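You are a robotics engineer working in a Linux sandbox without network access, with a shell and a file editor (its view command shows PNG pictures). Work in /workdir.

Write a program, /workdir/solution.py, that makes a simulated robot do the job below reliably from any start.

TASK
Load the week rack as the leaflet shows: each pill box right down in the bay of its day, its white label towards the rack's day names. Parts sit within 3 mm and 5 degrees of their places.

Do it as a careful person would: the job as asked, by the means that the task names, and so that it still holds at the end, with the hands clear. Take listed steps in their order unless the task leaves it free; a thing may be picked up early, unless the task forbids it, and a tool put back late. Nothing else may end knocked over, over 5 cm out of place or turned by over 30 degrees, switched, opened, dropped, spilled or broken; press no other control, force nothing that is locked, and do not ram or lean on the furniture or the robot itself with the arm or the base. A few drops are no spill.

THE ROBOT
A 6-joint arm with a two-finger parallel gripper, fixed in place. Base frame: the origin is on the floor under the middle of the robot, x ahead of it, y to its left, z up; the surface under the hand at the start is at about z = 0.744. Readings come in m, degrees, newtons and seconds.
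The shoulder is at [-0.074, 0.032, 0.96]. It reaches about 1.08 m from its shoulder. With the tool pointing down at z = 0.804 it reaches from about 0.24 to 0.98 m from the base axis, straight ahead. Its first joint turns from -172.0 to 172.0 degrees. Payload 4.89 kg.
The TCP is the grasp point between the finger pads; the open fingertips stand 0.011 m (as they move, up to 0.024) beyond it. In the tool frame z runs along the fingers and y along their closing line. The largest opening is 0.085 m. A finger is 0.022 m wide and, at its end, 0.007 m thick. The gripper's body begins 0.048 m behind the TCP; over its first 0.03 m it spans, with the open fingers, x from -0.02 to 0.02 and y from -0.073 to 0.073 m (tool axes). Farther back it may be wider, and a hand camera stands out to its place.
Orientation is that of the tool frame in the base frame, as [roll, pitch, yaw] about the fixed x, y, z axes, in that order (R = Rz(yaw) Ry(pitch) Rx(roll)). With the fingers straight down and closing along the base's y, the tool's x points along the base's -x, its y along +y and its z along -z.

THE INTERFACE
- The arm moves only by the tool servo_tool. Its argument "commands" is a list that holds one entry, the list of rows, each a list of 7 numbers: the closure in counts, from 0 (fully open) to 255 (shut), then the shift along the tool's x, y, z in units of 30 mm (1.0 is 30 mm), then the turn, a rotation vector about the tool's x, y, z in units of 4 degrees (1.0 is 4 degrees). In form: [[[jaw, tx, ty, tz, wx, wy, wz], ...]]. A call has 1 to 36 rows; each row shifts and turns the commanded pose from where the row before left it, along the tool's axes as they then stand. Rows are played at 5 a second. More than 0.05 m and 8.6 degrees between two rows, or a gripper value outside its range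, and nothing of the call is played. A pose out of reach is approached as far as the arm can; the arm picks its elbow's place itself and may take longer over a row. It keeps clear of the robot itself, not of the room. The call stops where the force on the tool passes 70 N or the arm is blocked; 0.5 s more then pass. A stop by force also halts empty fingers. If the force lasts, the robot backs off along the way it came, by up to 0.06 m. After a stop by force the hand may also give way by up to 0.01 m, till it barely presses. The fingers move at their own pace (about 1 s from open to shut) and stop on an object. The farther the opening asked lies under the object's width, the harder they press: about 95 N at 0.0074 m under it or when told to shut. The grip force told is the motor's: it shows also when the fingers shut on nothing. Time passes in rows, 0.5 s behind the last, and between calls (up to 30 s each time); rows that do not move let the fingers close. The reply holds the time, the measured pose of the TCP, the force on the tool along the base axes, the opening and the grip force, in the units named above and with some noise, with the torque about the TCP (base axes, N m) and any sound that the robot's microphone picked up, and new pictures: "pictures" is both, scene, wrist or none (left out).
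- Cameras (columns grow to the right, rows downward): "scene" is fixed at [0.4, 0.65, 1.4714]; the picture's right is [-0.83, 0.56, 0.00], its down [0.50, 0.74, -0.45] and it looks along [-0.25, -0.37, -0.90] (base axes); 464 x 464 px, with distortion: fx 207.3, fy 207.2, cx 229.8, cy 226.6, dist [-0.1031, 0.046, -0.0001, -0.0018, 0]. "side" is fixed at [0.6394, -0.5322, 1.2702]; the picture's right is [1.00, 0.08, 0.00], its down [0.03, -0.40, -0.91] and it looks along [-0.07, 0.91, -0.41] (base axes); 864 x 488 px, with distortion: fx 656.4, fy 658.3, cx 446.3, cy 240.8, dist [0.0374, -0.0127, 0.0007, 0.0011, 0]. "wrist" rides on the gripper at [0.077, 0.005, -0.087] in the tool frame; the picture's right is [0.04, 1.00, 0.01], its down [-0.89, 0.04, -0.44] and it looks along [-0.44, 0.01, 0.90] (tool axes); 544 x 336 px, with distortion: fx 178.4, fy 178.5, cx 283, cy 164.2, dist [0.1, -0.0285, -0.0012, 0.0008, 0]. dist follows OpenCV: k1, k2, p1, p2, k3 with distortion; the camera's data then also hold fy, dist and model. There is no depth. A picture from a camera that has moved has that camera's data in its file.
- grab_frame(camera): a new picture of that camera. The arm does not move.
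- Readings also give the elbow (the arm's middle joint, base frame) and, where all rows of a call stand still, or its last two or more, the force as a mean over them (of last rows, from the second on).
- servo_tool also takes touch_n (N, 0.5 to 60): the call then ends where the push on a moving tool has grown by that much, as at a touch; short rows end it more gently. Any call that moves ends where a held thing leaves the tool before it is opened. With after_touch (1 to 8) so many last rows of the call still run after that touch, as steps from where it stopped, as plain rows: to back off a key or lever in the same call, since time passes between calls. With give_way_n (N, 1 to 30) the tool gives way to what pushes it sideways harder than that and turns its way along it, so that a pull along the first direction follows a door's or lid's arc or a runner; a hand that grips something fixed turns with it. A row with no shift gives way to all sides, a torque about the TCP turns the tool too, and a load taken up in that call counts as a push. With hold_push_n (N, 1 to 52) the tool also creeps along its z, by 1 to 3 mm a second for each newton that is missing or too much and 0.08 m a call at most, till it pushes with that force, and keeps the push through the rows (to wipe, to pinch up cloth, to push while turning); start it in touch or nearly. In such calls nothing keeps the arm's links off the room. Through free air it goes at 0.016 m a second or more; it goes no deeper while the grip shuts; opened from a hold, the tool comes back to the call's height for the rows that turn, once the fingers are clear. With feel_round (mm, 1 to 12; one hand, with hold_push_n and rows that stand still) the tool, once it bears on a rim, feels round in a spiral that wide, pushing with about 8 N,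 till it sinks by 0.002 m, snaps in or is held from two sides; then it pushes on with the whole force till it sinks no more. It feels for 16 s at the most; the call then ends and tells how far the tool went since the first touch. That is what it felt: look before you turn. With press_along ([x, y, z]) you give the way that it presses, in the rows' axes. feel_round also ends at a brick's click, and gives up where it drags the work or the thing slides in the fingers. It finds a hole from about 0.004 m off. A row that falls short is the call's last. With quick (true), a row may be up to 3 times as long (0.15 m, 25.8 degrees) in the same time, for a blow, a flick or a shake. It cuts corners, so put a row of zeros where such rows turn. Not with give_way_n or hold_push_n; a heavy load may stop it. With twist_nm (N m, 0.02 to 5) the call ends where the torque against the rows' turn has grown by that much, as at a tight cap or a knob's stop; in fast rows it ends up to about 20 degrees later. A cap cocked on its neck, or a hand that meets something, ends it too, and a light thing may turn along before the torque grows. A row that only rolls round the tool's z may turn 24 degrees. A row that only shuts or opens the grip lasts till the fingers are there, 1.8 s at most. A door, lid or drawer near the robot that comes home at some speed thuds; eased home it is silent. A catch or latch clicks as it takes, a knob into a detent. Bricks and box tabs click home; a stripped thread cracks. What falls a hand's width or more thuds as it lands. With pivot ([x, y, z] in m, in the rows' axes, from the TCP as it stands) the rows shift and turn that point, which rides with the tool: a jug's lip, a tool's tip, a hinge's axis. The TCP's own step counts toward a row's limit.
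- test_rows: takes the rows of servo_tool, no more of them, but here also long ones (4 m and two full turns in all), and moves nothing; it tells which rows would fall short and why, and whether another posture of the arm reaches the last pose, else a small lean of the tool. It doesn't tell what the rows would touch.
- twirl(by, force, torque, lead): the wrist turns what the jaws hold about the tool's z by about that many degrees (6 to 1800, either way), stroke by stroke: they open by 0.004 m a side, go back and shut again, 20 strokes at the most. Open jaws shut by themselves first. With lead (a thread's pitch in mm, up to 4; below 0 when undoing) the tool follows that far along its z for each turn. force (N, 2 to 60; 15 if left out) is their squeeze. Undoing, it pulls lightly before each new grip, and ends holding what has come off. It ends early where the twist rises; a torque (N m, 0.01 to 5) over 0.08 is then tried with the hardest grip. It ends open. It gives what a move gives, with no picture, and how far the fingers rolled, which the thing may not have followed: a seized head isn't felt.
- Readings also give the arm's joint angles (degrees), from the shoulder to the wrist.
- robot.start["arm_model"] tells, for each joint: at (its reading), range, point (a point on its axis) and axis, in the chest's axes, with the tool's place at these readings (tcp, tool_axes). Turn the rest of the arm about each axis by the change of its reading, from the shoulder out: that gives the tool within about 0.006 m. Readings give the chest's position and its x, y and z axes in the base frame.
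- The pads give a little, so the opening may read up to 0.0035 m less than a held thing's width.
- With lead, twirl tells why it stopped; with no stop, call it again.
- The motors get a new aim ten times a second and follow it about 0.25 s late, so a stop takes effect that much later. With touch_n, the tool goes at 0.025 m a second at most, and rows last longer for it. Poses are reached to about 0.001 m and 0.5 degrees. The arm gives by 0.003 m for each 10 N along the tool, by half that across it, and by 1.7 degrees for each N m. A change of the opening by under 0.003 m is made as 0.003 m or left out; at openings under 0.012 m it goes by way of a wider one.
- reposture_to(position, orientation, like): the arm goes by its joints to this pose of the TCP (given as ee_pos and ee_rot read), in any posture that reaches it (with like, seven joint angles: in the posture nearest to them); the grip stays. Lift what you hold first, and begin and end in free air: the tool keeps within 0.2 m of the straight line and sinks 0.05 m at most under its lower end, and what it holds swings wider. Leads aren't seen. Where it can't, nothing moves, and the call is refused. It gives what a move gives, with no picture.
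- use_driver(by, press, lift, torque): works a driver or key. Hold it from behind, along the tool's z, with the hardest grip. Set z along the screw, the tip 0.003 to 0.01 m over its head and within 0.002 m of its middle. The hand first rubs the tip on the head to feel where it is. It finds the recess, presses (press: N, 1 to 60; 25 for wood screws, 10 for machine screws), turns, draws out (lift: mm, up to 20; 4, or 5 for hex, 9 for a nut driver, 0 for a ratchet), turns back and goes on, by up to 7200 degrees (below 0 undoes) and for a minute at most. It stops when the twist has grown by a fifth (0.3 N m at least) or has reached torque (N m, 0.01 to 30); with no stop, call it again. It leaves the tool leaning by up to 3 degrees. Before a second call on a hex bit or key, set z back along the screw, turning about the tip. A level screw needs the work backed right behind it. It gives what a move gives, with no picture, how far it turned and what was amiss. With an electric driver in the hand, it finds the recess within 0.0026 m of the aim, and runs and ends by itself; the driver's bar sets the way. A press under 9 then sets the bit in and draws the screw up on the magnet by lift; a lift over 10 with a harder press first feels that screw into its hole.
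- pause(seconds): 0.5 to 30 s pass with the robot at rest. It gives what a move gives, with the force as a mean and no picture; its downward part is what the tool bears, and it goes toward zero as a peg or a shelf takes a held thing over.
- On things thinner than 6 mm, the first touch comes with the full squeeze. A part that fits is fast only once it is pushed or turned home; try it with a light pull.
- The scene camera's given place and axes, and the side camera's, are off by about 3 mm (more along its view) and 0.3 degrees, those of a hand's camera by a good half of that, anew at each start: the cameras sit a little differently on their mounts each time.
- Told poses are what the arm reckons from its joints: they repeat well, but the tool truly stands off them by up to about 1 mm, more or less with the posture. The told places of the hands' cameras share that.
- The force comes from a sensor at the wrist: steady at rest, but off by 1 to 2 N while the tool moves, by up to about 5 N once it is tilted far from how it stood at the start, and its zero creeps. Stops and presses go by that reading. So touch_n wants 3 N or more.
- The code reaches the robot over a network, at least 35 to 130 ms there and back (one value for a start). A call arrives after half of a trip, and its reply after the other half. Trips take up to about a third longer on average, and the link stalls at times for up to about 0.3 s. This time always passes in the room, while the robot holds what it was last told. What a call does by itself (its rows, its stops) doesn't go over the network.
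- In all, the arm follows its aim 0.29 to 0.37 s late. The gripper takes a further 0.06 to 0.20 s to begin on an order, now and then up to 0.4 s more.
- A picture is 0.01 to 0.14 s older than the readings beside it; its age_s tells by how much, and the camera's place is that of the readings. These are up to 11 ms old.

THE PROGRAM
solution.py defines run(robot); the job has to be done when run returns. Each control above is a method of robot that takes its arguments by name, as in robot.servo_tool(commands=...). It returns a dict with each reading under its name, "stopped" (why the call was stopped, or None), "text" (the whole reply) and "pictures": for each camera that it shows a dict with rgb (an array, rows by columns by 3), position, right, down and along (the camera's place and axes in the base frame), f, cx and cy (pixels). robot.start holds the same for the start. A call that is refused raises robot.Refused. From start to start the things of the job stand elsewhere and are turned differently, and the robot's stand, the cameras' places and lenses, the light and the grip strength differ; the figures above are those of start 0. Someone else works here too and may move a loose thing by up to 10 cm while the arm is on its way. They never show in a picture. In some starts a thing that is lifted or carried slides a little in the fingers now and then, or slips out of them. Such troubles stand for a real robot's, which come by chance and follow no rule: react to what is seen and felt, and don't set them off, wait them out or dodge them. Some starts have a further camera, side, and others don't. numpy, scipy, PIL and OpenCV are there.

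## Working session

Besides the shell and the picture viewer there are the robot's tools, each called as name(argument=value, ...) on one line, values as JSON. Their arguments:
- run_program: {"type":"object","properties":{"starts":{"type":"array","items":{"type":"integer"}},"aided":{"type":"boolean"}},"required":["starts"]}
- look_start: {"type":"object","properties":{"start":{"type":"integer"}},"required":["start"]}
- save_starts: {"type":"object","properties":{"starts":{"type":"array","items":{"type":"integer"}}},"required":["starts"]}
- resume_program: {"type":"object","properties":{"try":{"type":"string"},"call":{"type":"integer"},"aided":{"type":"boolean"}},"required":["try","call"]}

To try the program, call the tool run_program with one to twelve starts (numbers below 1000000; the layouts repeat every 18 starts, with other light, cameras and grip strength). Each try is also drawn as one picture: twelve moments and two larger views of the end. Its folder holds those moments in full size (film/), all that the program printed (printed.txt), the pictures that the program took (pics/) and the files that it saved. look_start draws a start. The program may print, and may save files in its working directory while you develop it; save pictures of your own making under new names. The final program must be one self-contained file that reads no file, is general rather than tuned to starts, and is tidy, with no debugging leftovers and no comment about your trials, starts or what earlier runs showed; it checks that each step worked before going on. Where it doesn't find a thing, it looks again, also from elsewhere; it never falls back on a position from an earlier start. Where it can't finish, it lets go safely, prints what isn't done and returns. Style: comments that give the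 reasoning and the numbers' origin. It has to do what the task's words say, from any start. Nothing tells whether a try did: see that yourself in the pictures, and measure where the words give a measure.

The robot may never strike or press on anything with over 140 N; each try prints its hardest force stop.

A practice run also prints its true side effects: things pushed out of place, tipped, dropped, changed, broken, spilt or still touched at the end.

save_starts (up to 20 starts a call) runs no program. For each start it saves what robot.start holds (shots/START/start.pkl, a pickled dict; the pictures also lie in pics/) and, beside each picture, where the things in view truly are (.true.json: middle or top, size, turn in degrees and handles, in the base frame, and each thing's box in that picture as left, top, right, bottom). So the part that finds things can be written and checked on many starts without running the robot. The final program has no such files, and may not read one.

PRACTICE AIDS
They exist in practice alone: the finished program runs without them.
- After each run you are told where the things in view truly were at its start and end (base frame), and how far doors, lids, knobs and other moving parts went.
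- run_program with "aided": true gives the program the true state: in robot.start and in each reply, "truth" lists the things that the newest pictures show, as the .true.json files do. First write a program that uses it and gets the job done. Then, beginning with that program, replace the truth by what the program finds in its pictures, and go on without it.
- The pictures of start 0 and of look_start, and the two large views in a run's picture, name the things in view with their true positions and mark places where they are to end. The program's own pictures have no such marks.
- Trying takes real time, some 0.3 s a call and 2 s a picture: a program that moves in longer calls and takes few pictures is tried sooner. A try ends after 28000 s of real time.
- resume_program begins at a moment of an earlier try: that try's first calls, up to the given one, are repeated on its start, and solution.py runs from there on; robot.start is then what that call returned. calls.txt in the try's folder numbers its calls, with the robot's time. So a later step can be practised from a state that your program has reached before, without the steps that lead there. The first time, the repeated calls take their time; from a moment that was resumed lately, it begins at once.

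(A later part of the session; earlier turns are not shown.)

View /workdir/pics/sd0.png

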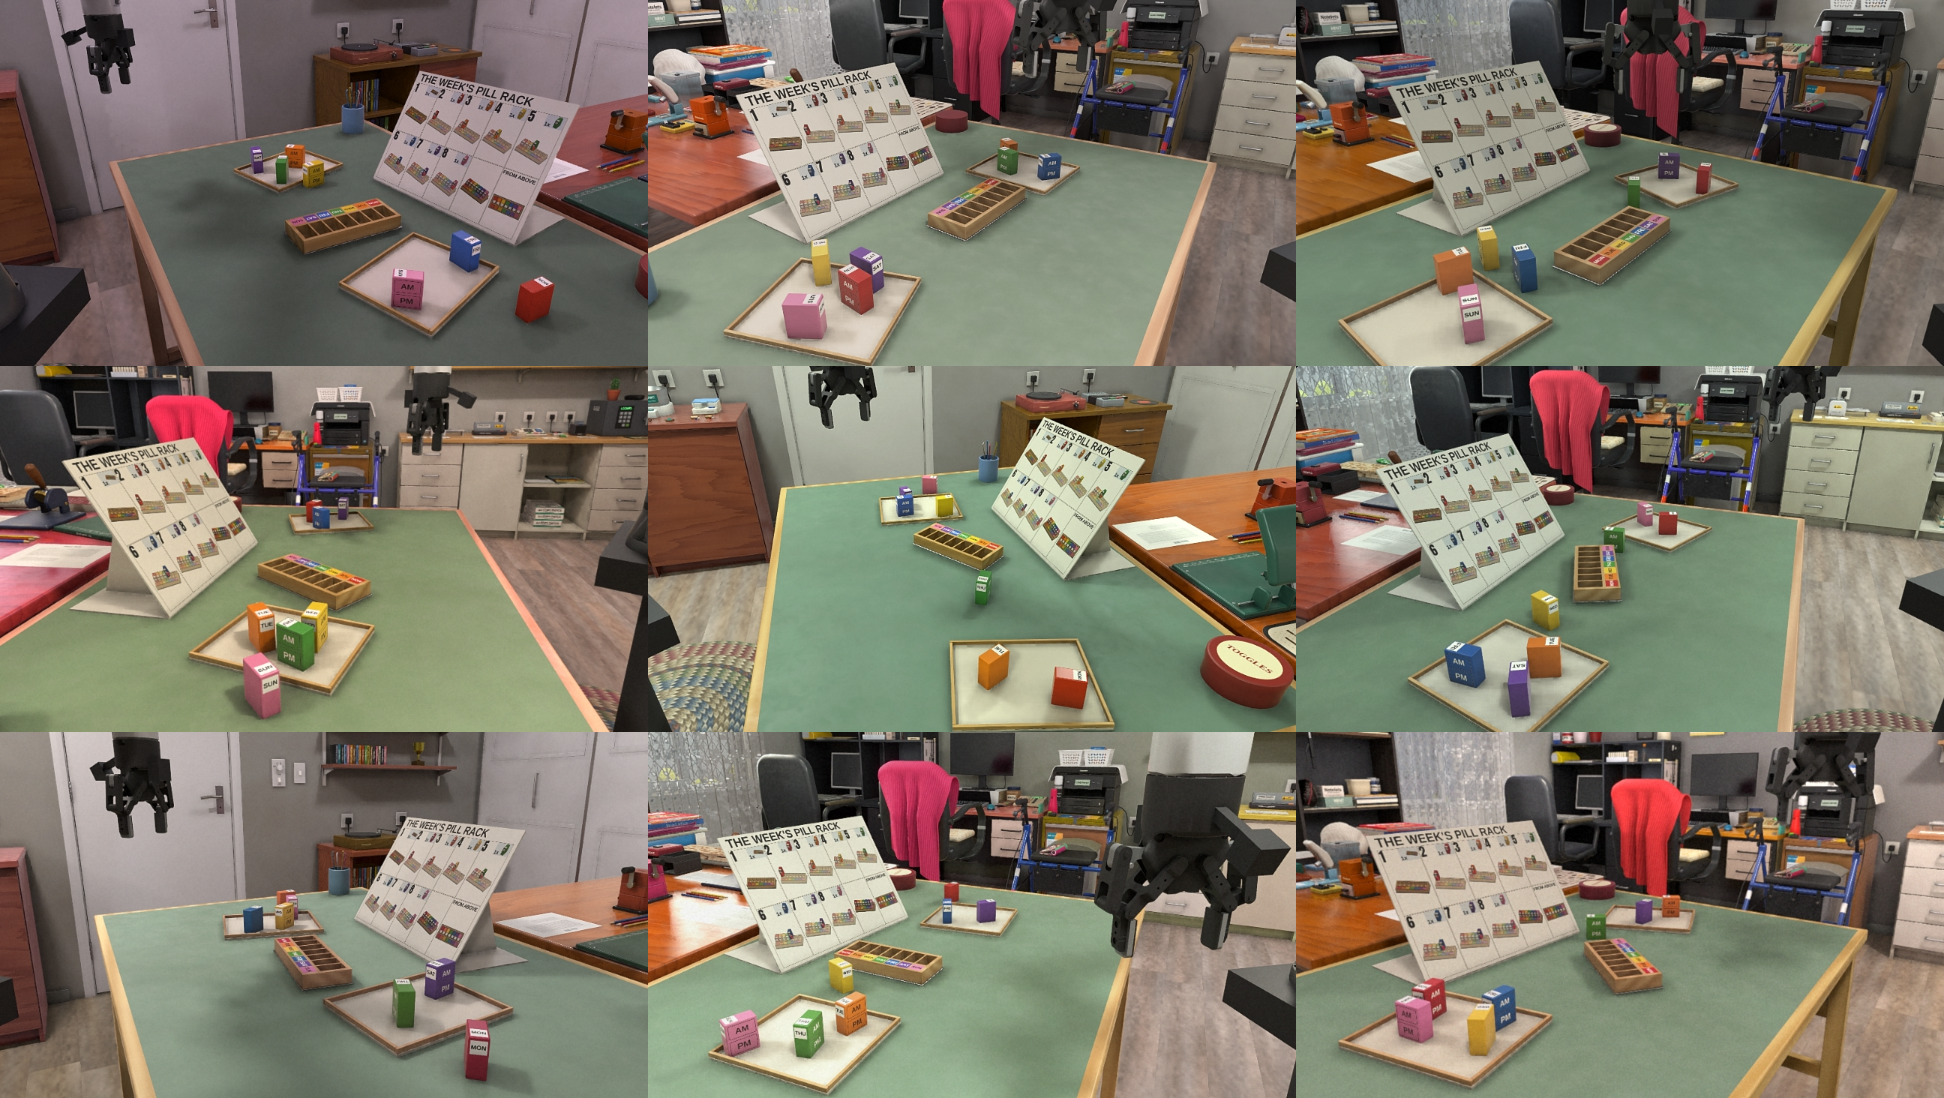

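View /workdir/pics/sd1.png

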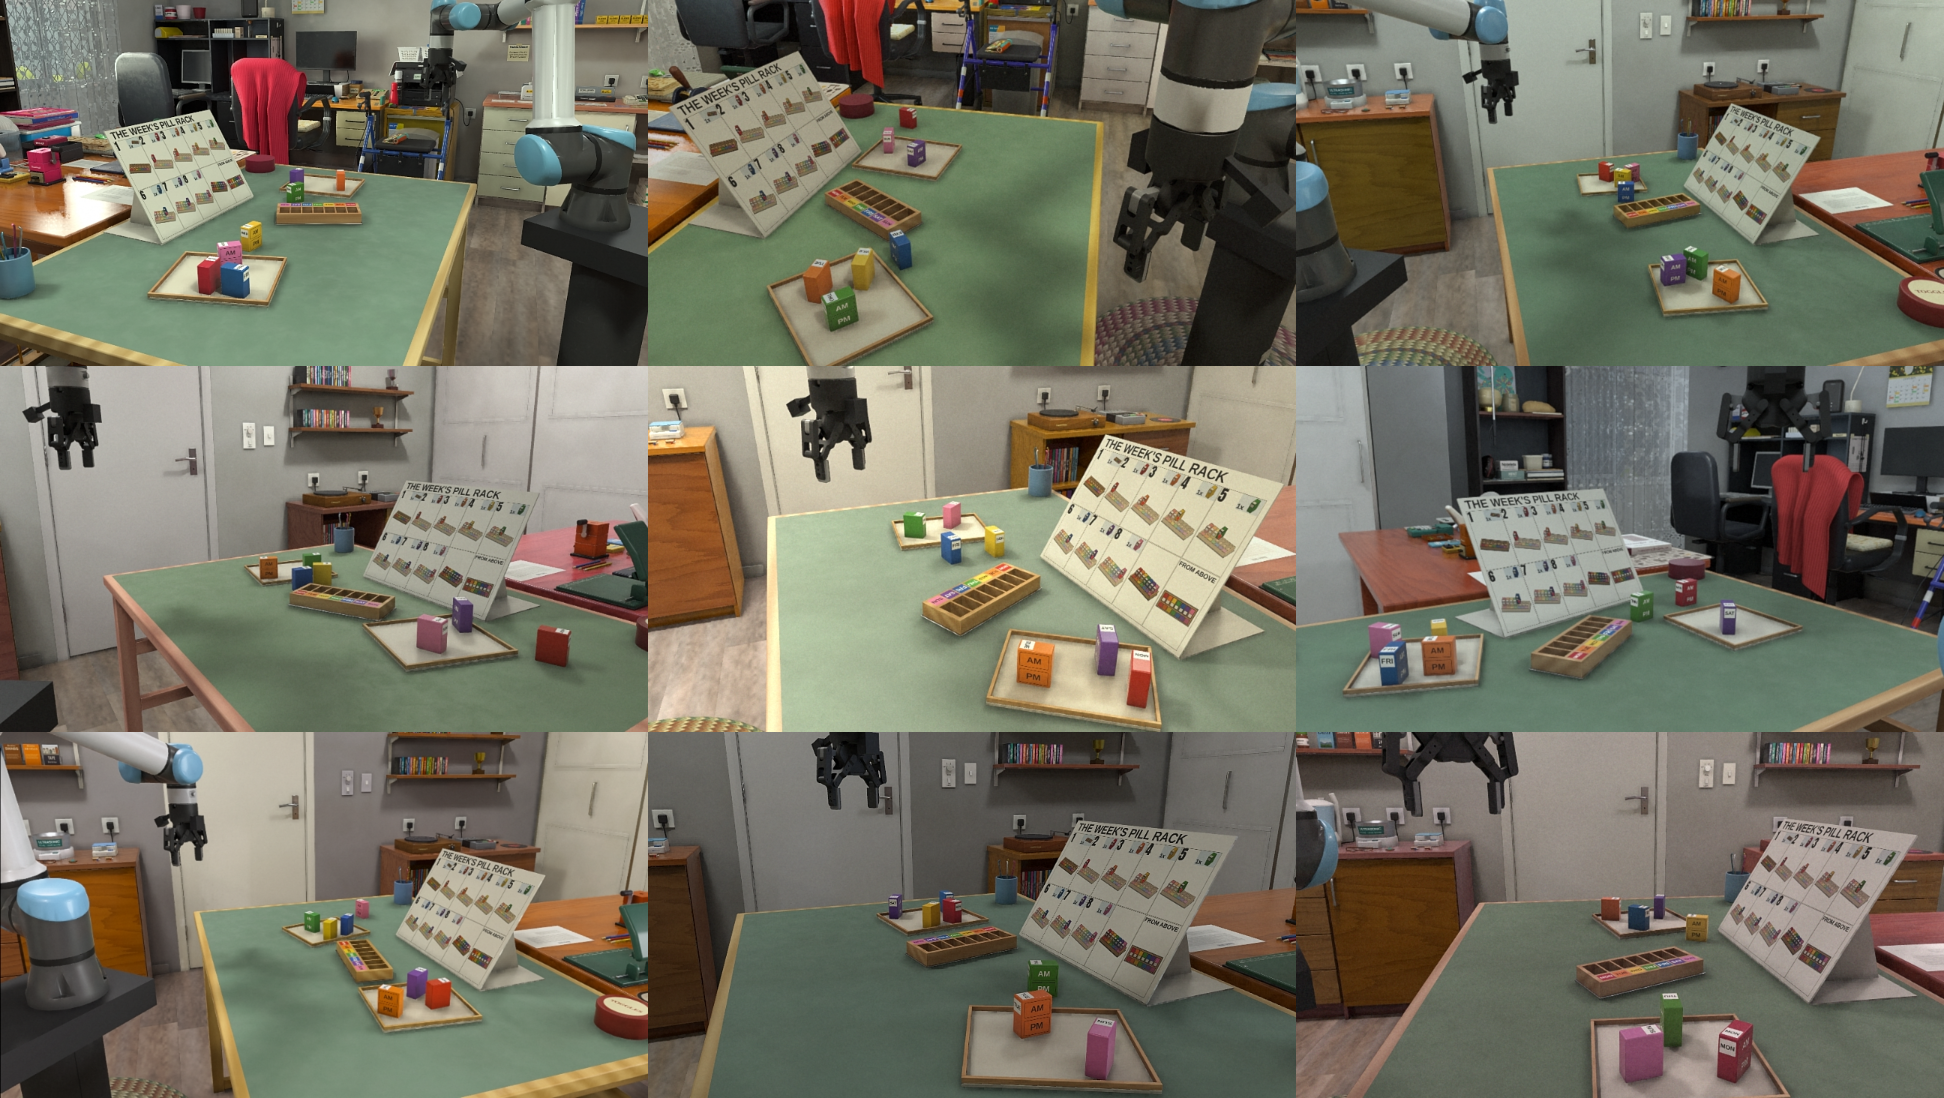

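View /workdir/pics/sc0.png

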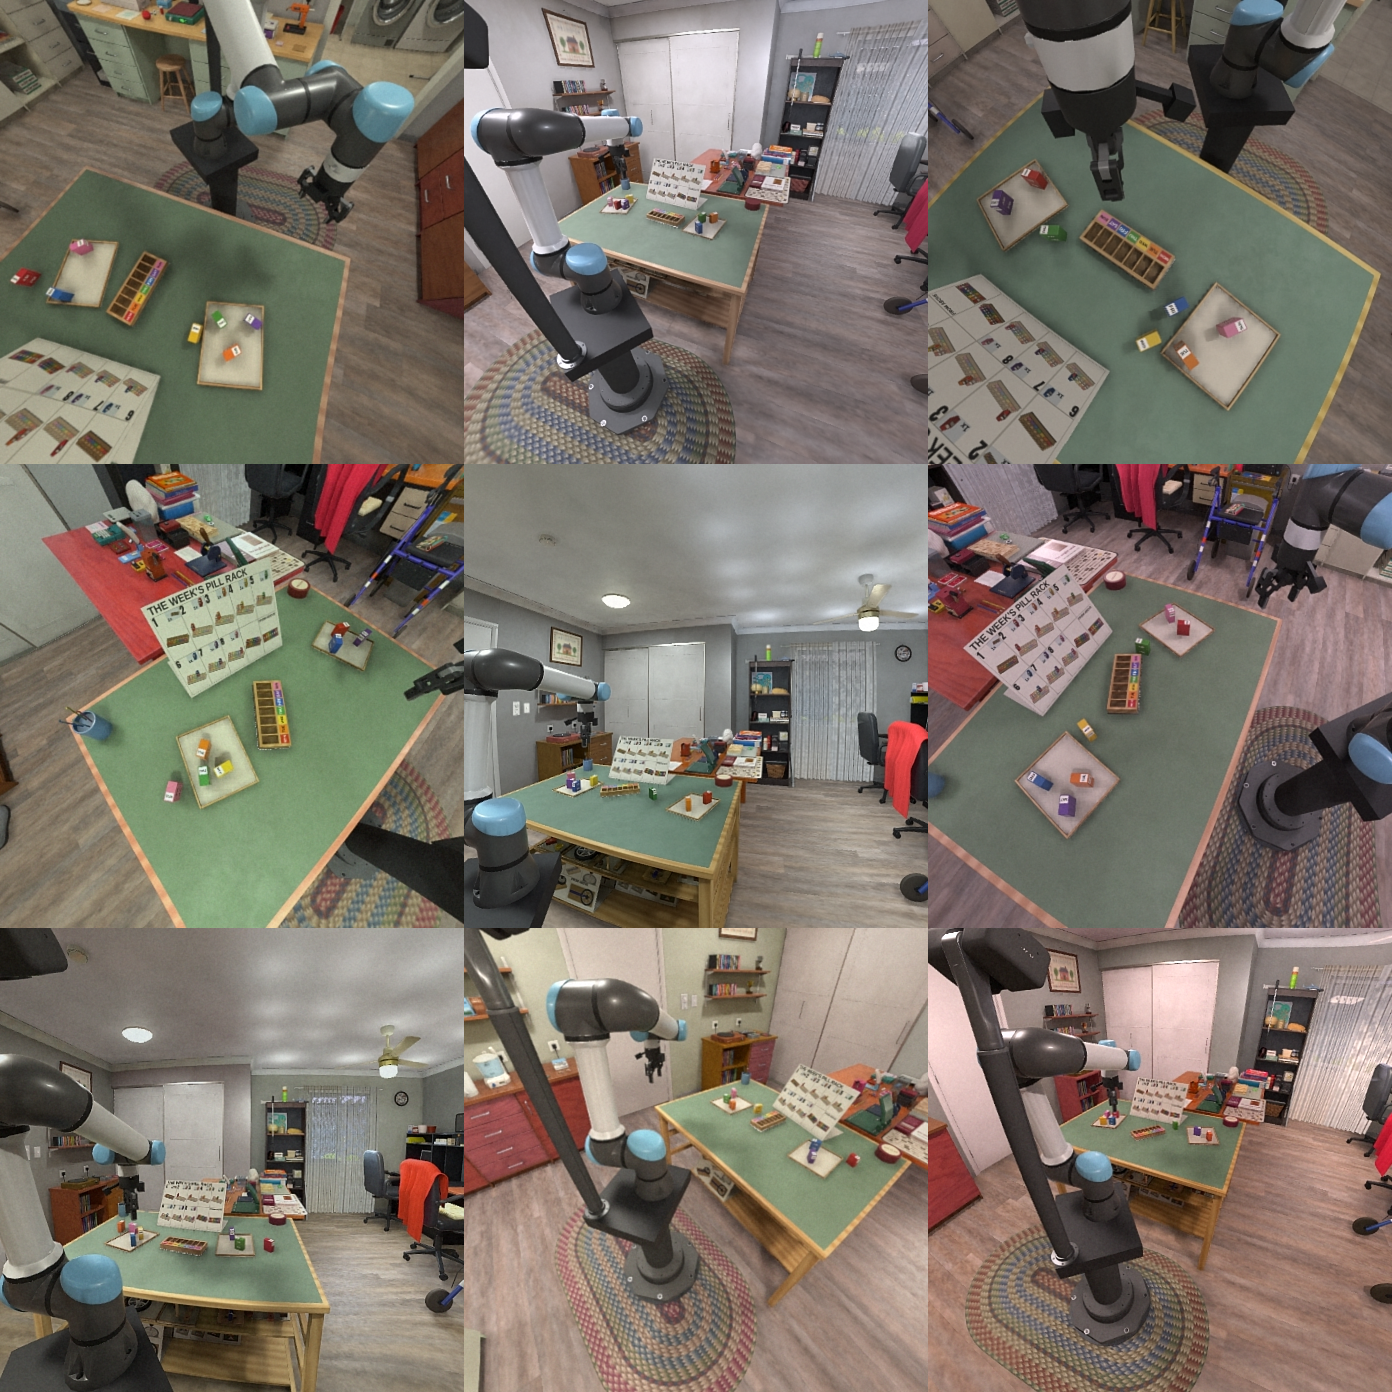

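```bash
cd /workdir; python3 -c "
import cv2,numpy as np
a=cv2.imread('shots/13/pics/000_side.png')[80:400,500:864]
b=cv2.imread('shots/16/pics/000_side.png')[100:380,480:844]
a=cv2.resize(a,None,fx=2.6,fy=2.6,interpolation=cv2.INTER_CUBIC);b=cv2.resize(cv2.convertScaleAbs(b,alpha=1.7),(a.shape[1],a.shape[0]),interpolation=cv2.INTER_CUBIC)
cv2.imwrite('pics/leaf.png',np.hstack([a,b]))
"
python3 - <<'E'
import pickle,numpy as np
from scipy.spatial.transform import Rotation as R
for i in range(18):
    s=pickle.load(open(f'/workdir/shots/{i}/start.pkl','rb'))
    p=s['pictures']['wrist']; Rt=R.from_euler('xyz',s['ee_rot'],degrees=True).as_matrix()
    print(i,(Rt.T@(p['position']-s['ee_pos'])).round(4),(Rt.T@p['along']).round(2),(Rt.T@p['right']).round(2),p['f'],p['cx'],p['cy'],p['dist'], s['arm_model']['point'][0], s['arm_model']['range'][-1])
E
```

```text
0 [ 0.0778  0.0043 -0.0863] [-0.44  0.01  0.9 ] [0.04 1.   0.01] 178.4 283.0 164.2 [ 0.1    -0.0285 -0.0012  0.0008  0.    ] [0.06, 0.0, 0.0] [-175.0, 175.0]
1 [ 0.0761 -0.0001 -0.0835] [-0.37 -0.03  0.93] [0.06 1.   0.06] 163.9 272.2 165.0 [ 0.0896 -0.0235  0.0005 -0.0002  0.    ] [0.06, 0.0, 0.0] [-175.0, 175.0]
2 [ 0.0799 -0.0051 -0.0847] [-0.41  0.    0.91] [0.07 1.   0.03] 157.5 270.3 161.7 [ 0.0863 -0.0203  0.0005 -0.0007  0.    ] [0.06, 0.0, 0.0] [-175.0, 175.0]
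3 [ 0.0806  0.0018 -0.0807] [-0.41  0.07  0.91] [ 0.02  1.   -0.06] 212.9 273.2 163.3 [ 0.0542 -0.0311  0.0011  0.0013  0.    ] [0.06, 0.0, 0.0] [-175.0, 175.0]
4 [ 0.0771 -0.0032 -0.0849] [-0.43 -0.03  0.9 ] [-0.01  1.    0.03] 156.8 256.9 167.8 [ 0.0562  0.0023 -0.0003  0.0001  0.    ] [0.06, 0.0, 0.0] [-175.0, 175.0]
5 [ 0.0727  0.0047 -0.08  ] [-0.46  0.03  0.89] [ 0.06  1.   -0.  ] 194.2 262.7 170.4 [ 0.0527 -0.0222  0.0002 -0.      0.    ] [0.06, 0.0, 0.0] [-175.0, 175.0]
6 [ 0.0751 -0.0034 -0.0798] [-0.37  0.06  0.93] [ 0.03  1.   -0.06] 172.4 262.0 165.8 [ 0.0468 -0.0148  0.0013 -0.0021  0.    ] [0.06, 0.0, 0.0] [-175.0, 175.0]
7 [ 0.0793 -0.0063 -0.0811] [-0.39 -0.01  0.92] [0.02 1.   0.02] 213.5 262.6 161.8 [ 0.0437 -0.0258 -0.0004 -0.0002  0.    ] [0.06, 0.0, 0.0] [-175.0, 175.0]
8 [ 0.0834 -0.0005 -0.0865] [-0.48  0.03  0.87] [ 0.03  1.   -0.02] 151.0 261.7 160.5 [ 0.0447 -0.0101  0.0009  0.0001  0.    ] [0.06, 0.0, 0.0] [-175.0, 175.0]
9 [ 0.0831 -0.0009 -0.0834] [-0.45  0.05  0.89] [-0.06  1.   -0.08] 210.9 280.5 172.6 [ 0.0776 -0.0361  0.0003  0.0007  0.    ] [0.06, 0.0, 0.0] [-175.0, 175.0]
10 [ 0.0764 -0.0001 -0.0849] [-0.48 -0.06  0.88] [0.05 1.   0.09] 194.3 270.0 175.2 [ 0.1    -0.0368  0.0009 -0.0008  0.    ] [0.06, 0.0, 0.0] [-175.0, 175.0]
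11 [ 0.0775 -0.0015 -0.0858] [-0.45 -0.01  0.89] [-0.08  1.   -0.03] 137.8 270.4 175.1 [ 0.1    -0.0177 -0.0006  0.0011  0.    ] [0.06, 0.0, 0.0] [-175.0, 175.0]
12 [ 0.0764  0.0017 -0.0831] [-0.47  0.02  0.88] [-0.01  1.   -0.02] 143.6 283.7 166.6 [ 0.1    -0.0185  0.0003  0.      0.    ] [0.06, 0.0, 0.0] [-175.0, 175.0]
13 [ 0.0821 -0.0034 -0.0805] [-0.43 -0.07  0.9 ] [0.02 1.   0.09] 152.6 277.7 158.3 [ 0.1    -0.0212  0.0002 -0.002   0.    ] [0.06, 0.0, 0.0] [-175.0, 175.0]
14 [ 0.0817  0.0022 -0.0841] [-0.49  0.01  0.87] [-0.02  1.   -0.02] 126.0 284.7 174.5 [ 0.1    -0.0142  0.0003 -0.0014  0.    ] [0.06, 0.0, 0.0] [-175.0, 175.0]
15 [ 0.077  -0.0055 -0.0831] [-0.4  -0.02  0.92] [0.08 1.   0.05] 126.3 281.4 166.6 [ 0.0512 -0.0062  0.0008  0.0014  0.    ] [0.06, 0.0, 0.0] [-175.0, 175.0]
16 [ 0.0764  0.0002 -0.083 ] [-0.42 -0.01  0.91] [0.03 1.   0.03] 155.6 260.3 161.2 [ 0.0494 -0.0061 -0.0008  0.0006  0.    ] [0.06, 0.0, 0.0] [-175.0, 175.0]
17 [ 0.0761 -0.0051 -0.0823] [-0.42 -0.03  0.91] [0.06 1.   0.07] 173.3 273.8 172.6 [ 0.0727 -0.0224 -0.0009 -0.0005  0.    ] [0.06, 0.0, 0.0] [-175.0, 175.0]
```

View /workdir/pics/leaf.png

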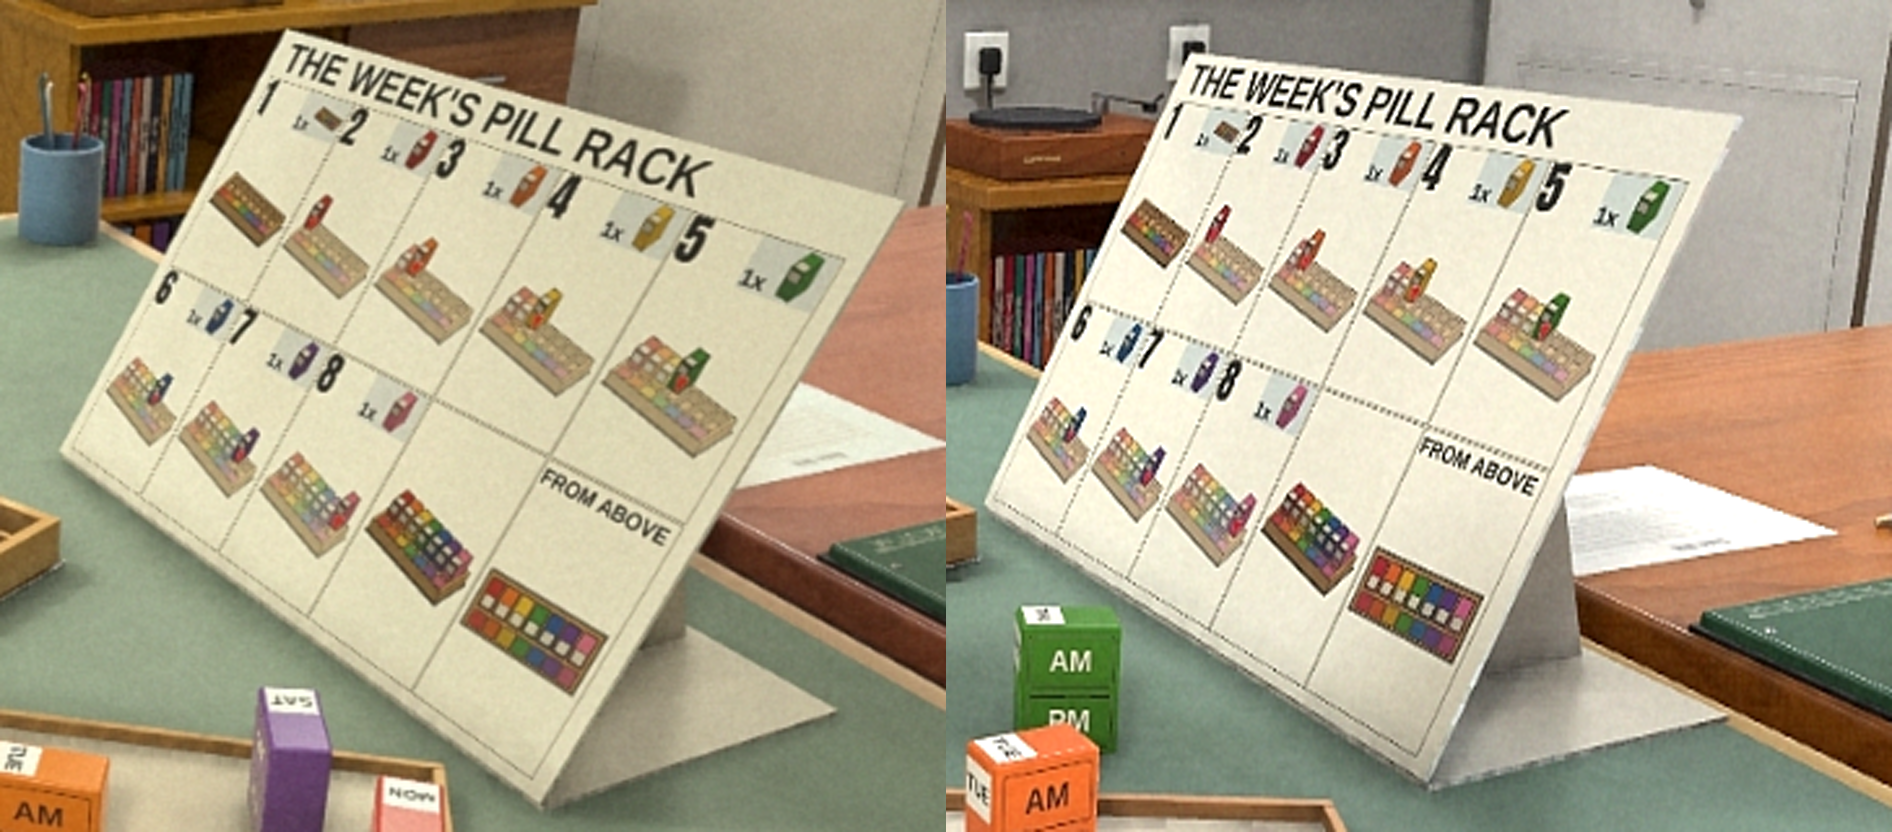

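```bash
cd /workdir; python3 - <<'E'
import pickle,json,glob,numpy as np
for i in range(18):
    T={}
    for f in glob.glob(f'shots/{i}/pics/*.true.json'):
        for t in json.load(open(f))['things']: T[t['name']]=t
    out=[]
    for n,t in T.items():
        if 'tray' in n: continue
        c=np.array(t['centre'][:2])-[0.06,0]; r=np.hypot(*c); b=np.degrees(np.arctan2(c[1],c[0]))
        rel=(t['yaw']+90-b+90)%180-90
        out.append(f"{n[:3]} {r:.3f}@{b:3.0f}"+(f"[long-radial {rel:.0f}]" if r>0.9 else ''))
    print(i,' | '.join(out))
E
```

```text
0 wee 0.648@ 36 | mon 0.856@  9 | tue 0.806@ 63 | wed 0.749@ 55 | thu 0.712@ 60 | fri 0.801@ 19 | sat 0.734@ 68 | sun 0.659@ 12
1 wee 0.683@ 41 | mon 0.828@ 68 | tue 0.774@ 19 | wed 0.898@ 63 | thu 0.732@ 23 | fri 0.635@ 20 | sat 0.819@ 64 | sun 0.892@ 72
2 wee 0.633@ 53 | mon 0.686@ 24 | tue 0.810@ 70 | wed 0.802@ 64 | thu 0.722@ 39 | fri 0.715@ 67 | sat 0.794@ 26 | sun 0.736@ 77
3 wee 0.738@ 42 | mon 0.862@  8 | tue 0.852@ 58 | wed 0.777@ 60 | thu 0.819@ 62 | fri 0.806@ 13 | sat 0.806@  3 | sun 0.889@ 67
4 wee 0.771@ 69 | mon 0.854@ 32 | tue 0.739@ 34 | wed 0.862@ 82 | thu 0.749@ 53 | fri 0.779@ 88 | sat 0.824@ 91 | sun 0.961@ 93[long-radial -61]
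5 wee 0.781@ 51 | mon 0.724@ 27 | tue 0.835@ 75 | wed 0.842@ 65 | thu 0.792@ 40 | fri 0.952@ 75[long-radial -30] | sat 0.874@ 80 | sun 0.817@ 26
6 wee 0.655@ 48 | mon 0.799@ 16 | tue 0.903@ 76[long-radial -28] | wed 0.764@ 68 | thu 0.729@ 25 | fri 0.691@ 70 | sat 0.818@ 31 | sun 0.840@ 71
7 wee 0.811@ 62 | mon 0.949@ 31[long-radial -77] | tue 0.810@ 80 | wed 0.868@ 70 | thu 0.865@ 84 | fri 0.829@ 40 | sat 0.751@ 36 | sun 0.968@ 83[long-radial 36]
8 wee 0.743@ 58 | mon 0.992@ 76[long-radial 73] | tue 0.854@ 30 | wed 0.883@ 82 | thu 0.885@ 48 | fri 0.875@ 77 | sat 0.866@ 36 | sun 0.989@ 80[long-radial -27]
9 wee 0.679@ 41 | mon 0.921@ 70[long-radial 56] | tue 0.721@ 18 | wed 0.825@ 57 | thu 0.786@ 31 | fri 0.878@ 73 | sat 0.851@ 22 | sun 0.874@ 65
10 wee 0.798@ 56 | mon 0.909@ 24[long-radial 3] | tue 0.883@ 74 | wed 0.807@ 73 | thu 0.858@ 79 | fri 0.736@ 69 | sat 0.757@ 38 | sun 0.860@ 35
11 wee 0.821@ 45 | mon 0.885@ 65 | tue 0.819@ 15 | wed 0.872@ 60 | thu 0.774@ 21 | fri 0.809@ 54 | sat 0.720@ 19 | sun 0.929@ 61[long-radial -5]
12 wee 0.782@ 52 | mon 0.917@ 22[long-radial -55] | tue 0.887@ 72 | wed 0.906@ 62[long-radial -57] | thu 0.970@ 66[long-radial -47] | fri 0.839@ 63 | sat 0.873@ 34 | sun 0.752@ 30
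13 wee 0.803@ 57 | mon 0.905@ 35[long-radial 64] | tue 0.777@ 39 | wed 0.962@ 68[long-radial 76] | thu 0.903@ 81[long-radial -69] | fri 0.867@ 71 | sat 0.892@ 40 | sun 1.013@ 79[long-radial 8]
14 wee 0.723@ 62 | mon 0.864@ 36 | tue 0.848@ 78 | wed 0.908@ 74[long-radial -37] | thu 0.806@ 46 | fri 0.885@ 82 | sat 0.652@ 37 | sun 0.981@ 78[long-radial 10]
15 wee 0.683@ 49 | mon 0.772@ 28 | tue 0.664@ 25 | wed 0.718@ 67 | thu 0.729@ 74 | fri 0.789@ 67 | sat 0.740@ 32 | sun 0.968@ 73[long-radial 73]
16 wee 0.808@ 69 | mon 0.933@ 81[long-radial 87] | tue 0.778@ 41 | wed 0.868@ 82 | thu 0.841@ 51 | fri 0.995@ 86[long-radial 62] | sat 0.876@ 91 | sun 0.845@ 34
17 wee 0.691@ 61 | mon 0.810@ 37 | tue 0.794@ 91 | wed 0.883@ 75 | thu 0.726@ 42 | fri 0.800@ 83 | sat 0.908@ 87[long-radial 43] | sun 0.705@ 35
```

```bash
cd /workdir; cat > explib.py <<'E'
import numpy as np, pickle, cv2
from scipy.spatial.transform import Rotation as Rot
def down(yaw):
    return Rot.from_euler('xyz',[180,0,yaw],degrees=True).as_matrix()
class A:
    def __init__(s,robot):
        s.r=robot; s.last=robot.start; s.jaw=0; s.log=[]
    def pose(s):
        return np.array(s.last['ee_pos']),Rot.from_euler('xyz',s.last['ee_rot'],degrees=True).as_matrix()
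    def go(s,p,R,step=0.04,jaw=None,pic=False,hold=1,tag='',**k):
        if jaw is not None: s.jaw=jaw
        p0,R0=s.pose(); p=np.array(p,float)
        rv=Rot.from_matrix(R0.T@R).as_rotvec()
        n=int(max(1,np.ceil(np.linalg.norm(p-p0)/step),np.ceil(np.degrees(np.linalg.norm(rv))/8)))
        rows=[];Rc=R0
        for i in range(n):
            rows.append([s.jaw,*(Rc.T@(p-p0)/n/0.03),*(np.degrees(rv)/n/4)]); Rc=Rc@Rot.from_rotvec(rv/n).as_matrix()
        rows+= [[s.jaw,0,0,0,0,0,0]]*hold
        rows=[[float(x) for x in r] for r in rows]
        for i in range(0,len(rows),36):
            s.last=s.r.servo_tool(commands=[rows[i:i+36]],**k)
        q,Q=s.pose()
        print(tag,'t',s.last['time_s'],'err mm',((q-p)*1000).round(1),'deg',np.degrees(Rot.from_matrix(R.T@Q).as_rotvec()).round(2),s.last['stopped'],s.last['ft_force'],s.last['finger_gap'],s.last['finger_force'],s.last['joint angles'])
        if pic: s.pic(tag)
    def pic(s,tag):
        g=s.r.grab_frame(camera='wrist')
        s.log.append(dict(tag=tag,reply=g,last={k:v for k,v in s.last.items()}))
        pickle.dump(s.log,open('log.pkl','wb'))
        return g
E
cat explib.py > solution.py; cat >> solution.py <<'E'
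def run(robot):
    a=A(robot)
    tr=robot.start['truth']; print(type(tr))
    T={t['name'].split()[0]:t for t in (tr['things'] if isinstance(tr,dict) else tr)}
    rk=T['week']; c=np.array(rk['centre']); z0=rk['foot_top_z'][0]
    b=np.degrees(np.arctan2(c[1],c[0]-.06))
    a.go([0.40,0.35,1.1],down(b+180),pic=True,tag='high')
    print(a.last['text']); print(a.log[-1]['reply'].keys(),a.log[-1]['reply']['text'])
    a.go([0.40,0.35,1.1],down(b+180)@Rot.from_euler('y',-25,degrees=True).as_matrix(),pic=True,tag='high tilt')
    a.go([c[0],c[1],z0+0.25],down(b+180),pic=True,tag='rack25')
    a.go([c[0],c[1],z0+0.25],down(b+180),pic=True,jaw=255,hold=6,tag='rack25 shut')
    y=rk['yaw']+90
    a.go([c[0],c[1],z0+0.11],down(y),pic=True,jaw=0,hold=5,tag='rack11')
    a.go([c[0],c[1],z0+0.11],down(y),tag='again')
    R=down(y)
    a.go(np.array([c[0],c[1],z0+0.08])-R[:,0]*0.07,R,pic=True,tag='rack8')
    R=down(y-90)
    a.go(np.array([c[0],c[1],z0+0.08])-R[:,0]*0.07,R,pic=True,tag='rack8b')
    bx=T['sunday']; p=np.array(bx['centre']); top=bx['foot_top_z'][1]
    R=down(bx['yaw'])
    a.go([c[0],c[1],z0+0.14],R)
    a.go(np.array([p[0],p[1],top+0.05])-R[:,0]*0.06,R,pic=True,tag='box off')
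    a.go([p[0],p[1],top+0.04],R,pic=True,tag='box')
    for j in (20,40,60,80,100,120,160,200,40):
        a.go([p[0],p[1],top+0.04],R,jaw=j,hold=3,tag=f'jaw{j}')
    a.go([p[0],p[1],top-0.005],R,pic=True,tag='around',step=0.01)
    a.go([p[0],p[1],top-0.005],R,pic=True,tag='grip',jaw=125,hold=4)
    a.go([p[0],p[1],top+0.08],R,pic=True,tag='lift',step=0.015)
    ry=np.radians(rk['yaw']); ex=np.array([np.cos(ry),np.sin(ry),0]); ey=np.array([-np.sin(ry),np.cos(ry),0])
    q=c+ex*3*0.0315+ey*0.016
    R=down(rk['yaw'])
    a.go([q[0],q[1],top+0.08],R,pic=True,tag='over')
    a.go([q[0],q[1],top+0.035],R,pic=True,tag='over low',step=0.01)
    a.go([q[0],q[1],top-0.015],R,pic=True,tag='in',step=0.004,touch_n=6)
    print(a.last['text'])
E
```

```text
(no output)
```

run_program(starts=[0], aided=true)

```text
start 0: the program ran to its end; ended at 53 s after 41 calls; force stops 0; side effects: pr sunday is still touched; picture: runs/003_start0/film.png
truly, at the start (base frame, m): week rack middle [0.584, 0.381, 0.76], turned -148.0 degrees; monday pill box middle [0.905, 0.137, 0.774], turned 123.0 degrees; tuesday pill box middle [0.43, 0.716, 0.779], turned -97.0 degrees; wednesday pill box middle [0.492, 0.612, 0.774], turned -49.0 degrees; thursday pill box middle [0.411, 0.62, 0.779], turned -178.0 degrees; friday pill box middle [0.816, 0.264, 0.779], turned 38.0 degrees; saturday pill box middle [0.331, 0.682, 0.779], turned 21.0 degrees; sunday pill box middle [0.704, 0.139, 0.779], turned -96.0 degrees
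truly, at the end (base frame, m): week rack middle [0.584, 0.381, 0.76], turned -148.0 degrees; monday pill box middle [0.905, 0.137, 0.774], turned 123.0 degrees; tuesday pill box middle [0.43, 0.716, 0.779], turned -97.0 degrees; wednesday pill box middle [0.492, 0.612, 0.774], turned -49.0 degrees; thursday pill box middle [0.411, 0.62, 0.779], turned -178.0 degrees; friday pill box middle [0.816, 0.264, 0.779], turned 38.0 degrees; saturday pill box middle [0.331, 0.682, 0.779], turned 21.0 degrees; sunday pill box middle [0.515, 0.317, 0.806], turned -148.0 degrees; chemist tray middle [0.733, 0.216, 0.751], turned -37.0 degrees; pill box tray middle [0.415, 0.698, 0.751], turned -39.0 degrees; pill rack leaflet middle [0.857, 0.565, 0.877], turned -48.0 degrees
 0.0, 93.1, 125.2, 90.1, -83.1]
jaw60 t 30.2 err mm [-0.5 -0.4  0.3] deg [ 0.4 -0.  -0.1] None [0.2, -0.1, 0.5] 0.0653 0.1 [0.4, 32.0, 0.0, 93.9, 126.4, 90.0, -83.7]
jaw80 t 31.8 err mm [0.1 0.5 0.2] deg [-0.2  0.2 -0.1] None [0.2, 0.4, -0.2] 0.0583 0.1 [0.5, 32.3, 0.0, 93.1, 125.2, 90.1, -83.6]
jaw100 t 33.3 err mm [ 0.5 -1.1 -0.8] deg [-0.  -0.3 -0.1] None [-0.3, 0.1, -0.1] 0.0511 0.1 [0.3, 32.3, 0.0, 93.5, 125.8, 89.7, -83.8]
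jaw120 t 34.8 err mm [0.  0.6 0.1] deg [-0.2  0.2 -0.1] None [0.2, -0.2, -0.5] 0.0451 0.0 [0.6, 32.3, 0.0, 93.1, 125.2, 90.1, -83.5]
jaw160 t 36.4 err mm [-0.7 -0.2  0.4] deg [ 0.  -0.3 -0. ] None [-0.1, -0.5, 0.1] 0.0319 0.0 [0.3, 32.1, 0.0, 93.6, 125.7, 89.7, -83.6]
jaw200 t 37.9 err mm [0.9 0.2 0.2] deg [ 0.2  0.4 -0. ] None [-0.1, 0.0, -0.4] 0.0185 0.7 [0.6, 32.3, 0.0, 93.3, 125.8, 90.4, -83.4]
jaw40 t 39.4 err mm [-0.4  0.  -0.5] deg [-0.1 -0.2 -0. ] None [-0.1, -0.4, 0.0] 0.0725 0.1 [0.4, 32.2, 0.0, 93.5, 125.7, 89.8, -83.6]
around t 41.4 err mm [-0.2  0.2 -0.1] deg [-0.1 -0.2 -0. ] None [-0.1, 0.2, 0.2] 0.0725 0.1 [0.4, 36.0, 0.0, 95.1, 131.1, 89.8, -83.6]
grip t 43.8 err mm [ 0.4 -0.2  0.3] deg [ 0.1  0.5 -0. ] None [0.1, 0.4, 0.1] 0.0497 54.4 [0.6, 36.0, 0.0, 95.0, 131.1, 90.5, -83.4]
lift t 46.1 err mm [-0.4 -0.9 -0.4] deg [-0.  -0.2  0. ] None [-0.2, -0.1, -0.6] 0.0497 54.8 [0.3, 29.2, 0.0, 91.6, 120.8, 89.8, -83.7]
over t 48.5 err mm [0.4 1.5 0.1] deg [-0.3 -0.1  0.3] None [0.4, -0.3, -0.5] 0.0497 55.1 [21.0, 16.9, 0.0, 110.1, 127.0, 89.7, -10.8]
over low t 50.6 err mm [ 0.5 -0.8 -0.1] deg [ 0.3  0.2 -0.3] None [0.4, 0.0, -0.3] 0.0497 55.3 [21.1, 21.1, 0.0, 112.5, 133.4, 90.4, -11.2]
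in t 52.5 err mm [ 1.5 -0.2 36.8] deg [ 0.1 -0.2  0.2] stopped in row 6: the force on the tool changed by as much as was asked; the commanded pose now lies on the row's line, as far along as the tool got [0.2, 0.2, 0.4] 0.0497 55.1 [21.0, 22.5, 0.0, 113.2, 135.9, 90.1, -10.8]
time_s: 52.5
ee_pos: [0.5138, 0.3172, 0.8308]
ee_rot: [-179.9, 0.2, -148.2]
ft_force: [0.2, 0.2, 0.4]
ft_torque: [-0.02, -0.01, 0.01]
finger_gap: 0.0497
finger_force: 55.1
joint angles: [21.0, 22.5, 0.0, 113.2, 135.9, 90.1, -10.8]
elbow: [0.209, 0.0649, 1.3531]
joints allow a turn about the tool's z of: [180.0, -160.0]
chest position: [0.0001, 0.0002, 0.9601]
chest axes: [[1.0, 0.0, 0.0], [0.0, 1.0, 0.0], [0.0, 0.0, 1.0]]
stopped in row 6: the force on the tool changed by as much as was asked; the commanded pose now lies on the row's line, as far along as the tool got
```

```bash
cd /workdir; head -c 3500 runs/003_start0/printed.txt; ls runs/003_start0 runs/003_start0/pics | head -30; cat > mont.py <<'E'
import pickle,sys,cv2,numpy as np
def mont(ims,n,name,tags=None):
    ims=[np.ascontiguousarray(i) for i in ims]
    if tags:
        for i,t in zip(ims,tags): cv2.putText(i,str(t),(3,14),0,0.5,(255,255,0),1)
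    while len(ims)%n: ims.append(np.zeros_like(ims[0]))
    cv2.imwrite(name,np.vstack([np.hstack(ims[i:i+n]) for i in range(0,len(ims),n)])[...,::-1])
if __name__=='__main__':
    L=pickle.load(open(sys.argv[1],'rb'))
    mont([l['reply']['pictures']['wrist']['rgb'].copy() for l in L],3,'pics/m.png',[l['tag'] for l in L])
E
python3 mont.py runs/003_start0/log.pkl
```

```text
<class 'list'>
high t 3.1 err mm [-0.1 -0.3  0.1] deg [ 0.   -0.1   0.12] None [-0.1, 0.4, -0.4] 0.0852 0.3 [29.8, -2.8, 0.0, 99.0, 96.3, 90.0, -6.1]
time_s: 3.1
ee_pos: [0.3999, 0.3497, 1.1001]
ee_rot: [-180.0, 0.1, -144.1]
ft_force: [-0.1, 0.4, -0.4]
ft_torque: [-0.07, 0.0, -0.01]
finger_gap: 0.0852
finger_force: 0.3
joint angles: [29.8, -2.8, 0.0, 99.0, 96.3, 90.0, -6.1]
elbow: [0.0379, -0.0041, 1.3838]
joints allow a turn about the tool's z of: [180.0, -160.0]
chest position: [0.0001, 0.0002, 0.9601]
chest axes: [[1.0, -0.0001, 0.0], [0.0001, 1.0, 0.0], [0.0, 0.0, 1.0]]
dict_keys(['stopped', 'text', 'taken', 'truth', 'pictures']) taken
high tilt t 5.0 err mm [-0.1 -0.2  0.1] deg [-0.06 -0.   -0.34] None [0.2, -0.7, -0.9] 0.0852 0.1 [28.1, -14.7, 0.0, 118.5, 128.6, 86.7, -7.5]
rack25 t 7.2 err mm [ 0.3 -0.7 -0.3] deg [-0.    0.3   0.02] None [0.2, 0.3, 0.0] 0.0852 0.0 [24.0, 22.2, 0.0, 85.1, 107.1, 90.0, -11.9]
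rack25 shut t 9.4 err mm [-0.1  0.5 -0.4] deg [-0.2  -0.1   0.02] None [0.2, -0.1, -0.2] 0.0 67.9 [24.1, 22.1, 0.0, 85.5, 107.6, 89.8, -11.9]
rack11 t 13.5 err mm [-0.3  0.   0.2] deg [-0.   0.5  0.2] None [0.4, -0.2, 0.4] 0.0852 0.0 [24.2, 30.6, 0.0, 95.3, 125.9, 90.5, -97.6]
again t 14.7 err mm [ 0.8 -0.4  0.5] deg [ 0.2 -0.2  0.2] None [-0.1, 0.2, 0.4] 0.0852 0.0 [23.9, 30.5, 0.0, 95.5, 126.2, 89.8, -97.9]
rack8 t 16.0 err mm [-0.3  0.2 -0.1] deg [-0.2  0.  -0.3] None [0.5, -0.5, 0.3] 0.0852 0.0 [30.4, 34.1, 0.0, 94.8, 128.7, 90.0, -91.9]
rack8b t 19.5 err mm [-0.1 -0.5 -1. ] deg [-0.2  0.1  0.2] None [-0.5, 0.1, -0.1] 0.0852 0.2 [24.8, 40.9, 0.0, 82.6, 123.4, 89.8, -7.0]
 t 21.9 err mm [ 0.  -0.6  0.7] deg [-0.  -0.2 -0.2] None [0.1, 0.0, -0.3] 0.0852 0.1 [24.0, 28.2, 0.0, 93.9, 122.2, 89.9, -60.2]
box off t 24.1 err mm [ 0.1 -0.4  0.5] deg [-0.  -0.2 -0.1] None [-0.7, 0.3, -0.5] 0.0852 0.1 [5.5, 33.8, 0.0, 88.9, 122.7, 89.8, -78.6]
box t 25.5 err mm [ 0.2  0.8 -0. ] deg [ 0.2  0.4 -0.1] None [-0.1, 0.3, 0.6] 0.0852 0.0 [0.7, 32.2, 0.0, 93.5, 125.9, 90.4, -83.4]
jaw20 t 27.1 err mm [-0.4 -0.3  0.2] deg [-0.  -0.3 -0.1] None [0.5, 0.1, -0.4] 0.0785 0.1 [0.3, 32.1, 0.0, 93.6, 125.7, 89.7, -83.8]
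jaw40 t 28.7 err mm [0.4 0.4 0.1] deg [-0.2  0.2  0.4] None [-0.3, 0.4, -0.4] 0.0725 0.0 [0.5, 32.3, 0.0, 93.1, 125.2, 90.1, -83.1]
jaw60 t 30.2 err mm [-0.5 -0.4  0.3] deg [ 0.4 -0.  -0.1] None [0.2, -0.1, 0.5] 0.0653 0.1 [0.4, 32.0, 0.0, 93.9, 126.4, 90.0, -83.7]
jaw80 t 31.8 err mm [0.1 0.5 0.2] deg [-0.2  0.2 -0.1] None [0.2, 0.4, -0.2] 0.0583 0.1 [0.5, 32.3, 0.0, 93.1, 125.2, 90.1, -83.6]
jaw100 t 33.3 err mm [ 0.5 -1.1 -0.8] deg [-0.  -0.3 -0.1] None [-0.3, 0.1, -0.1] 0.0511 0.1 [0.3, 32.3, 0.0, 93.5, 125.8, 89.7, -83.8]
jaw120 t 34.8 err mm [0.  0.6 0.1] deg [-0.2  0.2 -0.1] None [0.2, -0.2, -0.5] 0.0451 0.0 [0.6, 32.3, 0.0, 93.1, 125.2, 90.1, -83.5]
jaw160 t 36.4 err mm [-0.7 -0.2  0.4] deg [ 0.  -0.3 -0. ] None [-0.1, -0.5, 0.1] 0.0319 0.0 [0.3, 32.1, 0.0, 93.6, 125.7, 89.7, -83.6]
jaw200 t 37.9 err mm [0.9 0.2 0.2] deg [ 0.2  0.4 -0. ] None [-0.1, 0.0, -0.4] 0.0185 0.7 [0.6, 32.3, 0.0, 93.3, 125.8, 90.4, -83.4]
jaw40 t 39.4 err mm [-0.4  0.  -0.5] deg [-0.1 -0.2 -0. ] None [-0.1, -0.4, 0.0] 0.0725 0.1 [0.4, 32.2, 0.0, 93.5, 125.7, 89.8, -83.6]
around t 41.4 err mm [-0.2  0.2 -0.1] deg [-0.1 -0.2 -0. ] None [-0.1, 0.2, 0.2] 0.0725 0.1 [0.4, 36.0, 0.0, 95.1, 131.1, 89.8, -83.6]
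grip t 43.8 err mm [ 0.4 -0.2  0.3] deg [ 0.1  0.5 -0. ] None [0.1, 0.4, 0.1] 0.0497 54.4 [0.6, 36.0, 0.0, 95.0, 131.1, 90.5, -83.4]
lift t 46.1 err mruns/003_start0:
calls.txt
film
film.png
log.pkl
pics
printed.txt
solution.py

runs/003_start0/pics:
000_scene.json
000_scene.png
000_side.json
000_side.png
000_wrist.json
000_wrist.png
002_wrist.json
002_wrist.png
004_wrist.json
004_wrist.png
007_wrist.json
007_wrist.png
009_wrist.json
009_wrist.png
012_wrist.json
012_wrist.png
015_wrist.json
015_wrist.png
018_wrist.json
018_wrist.png
```

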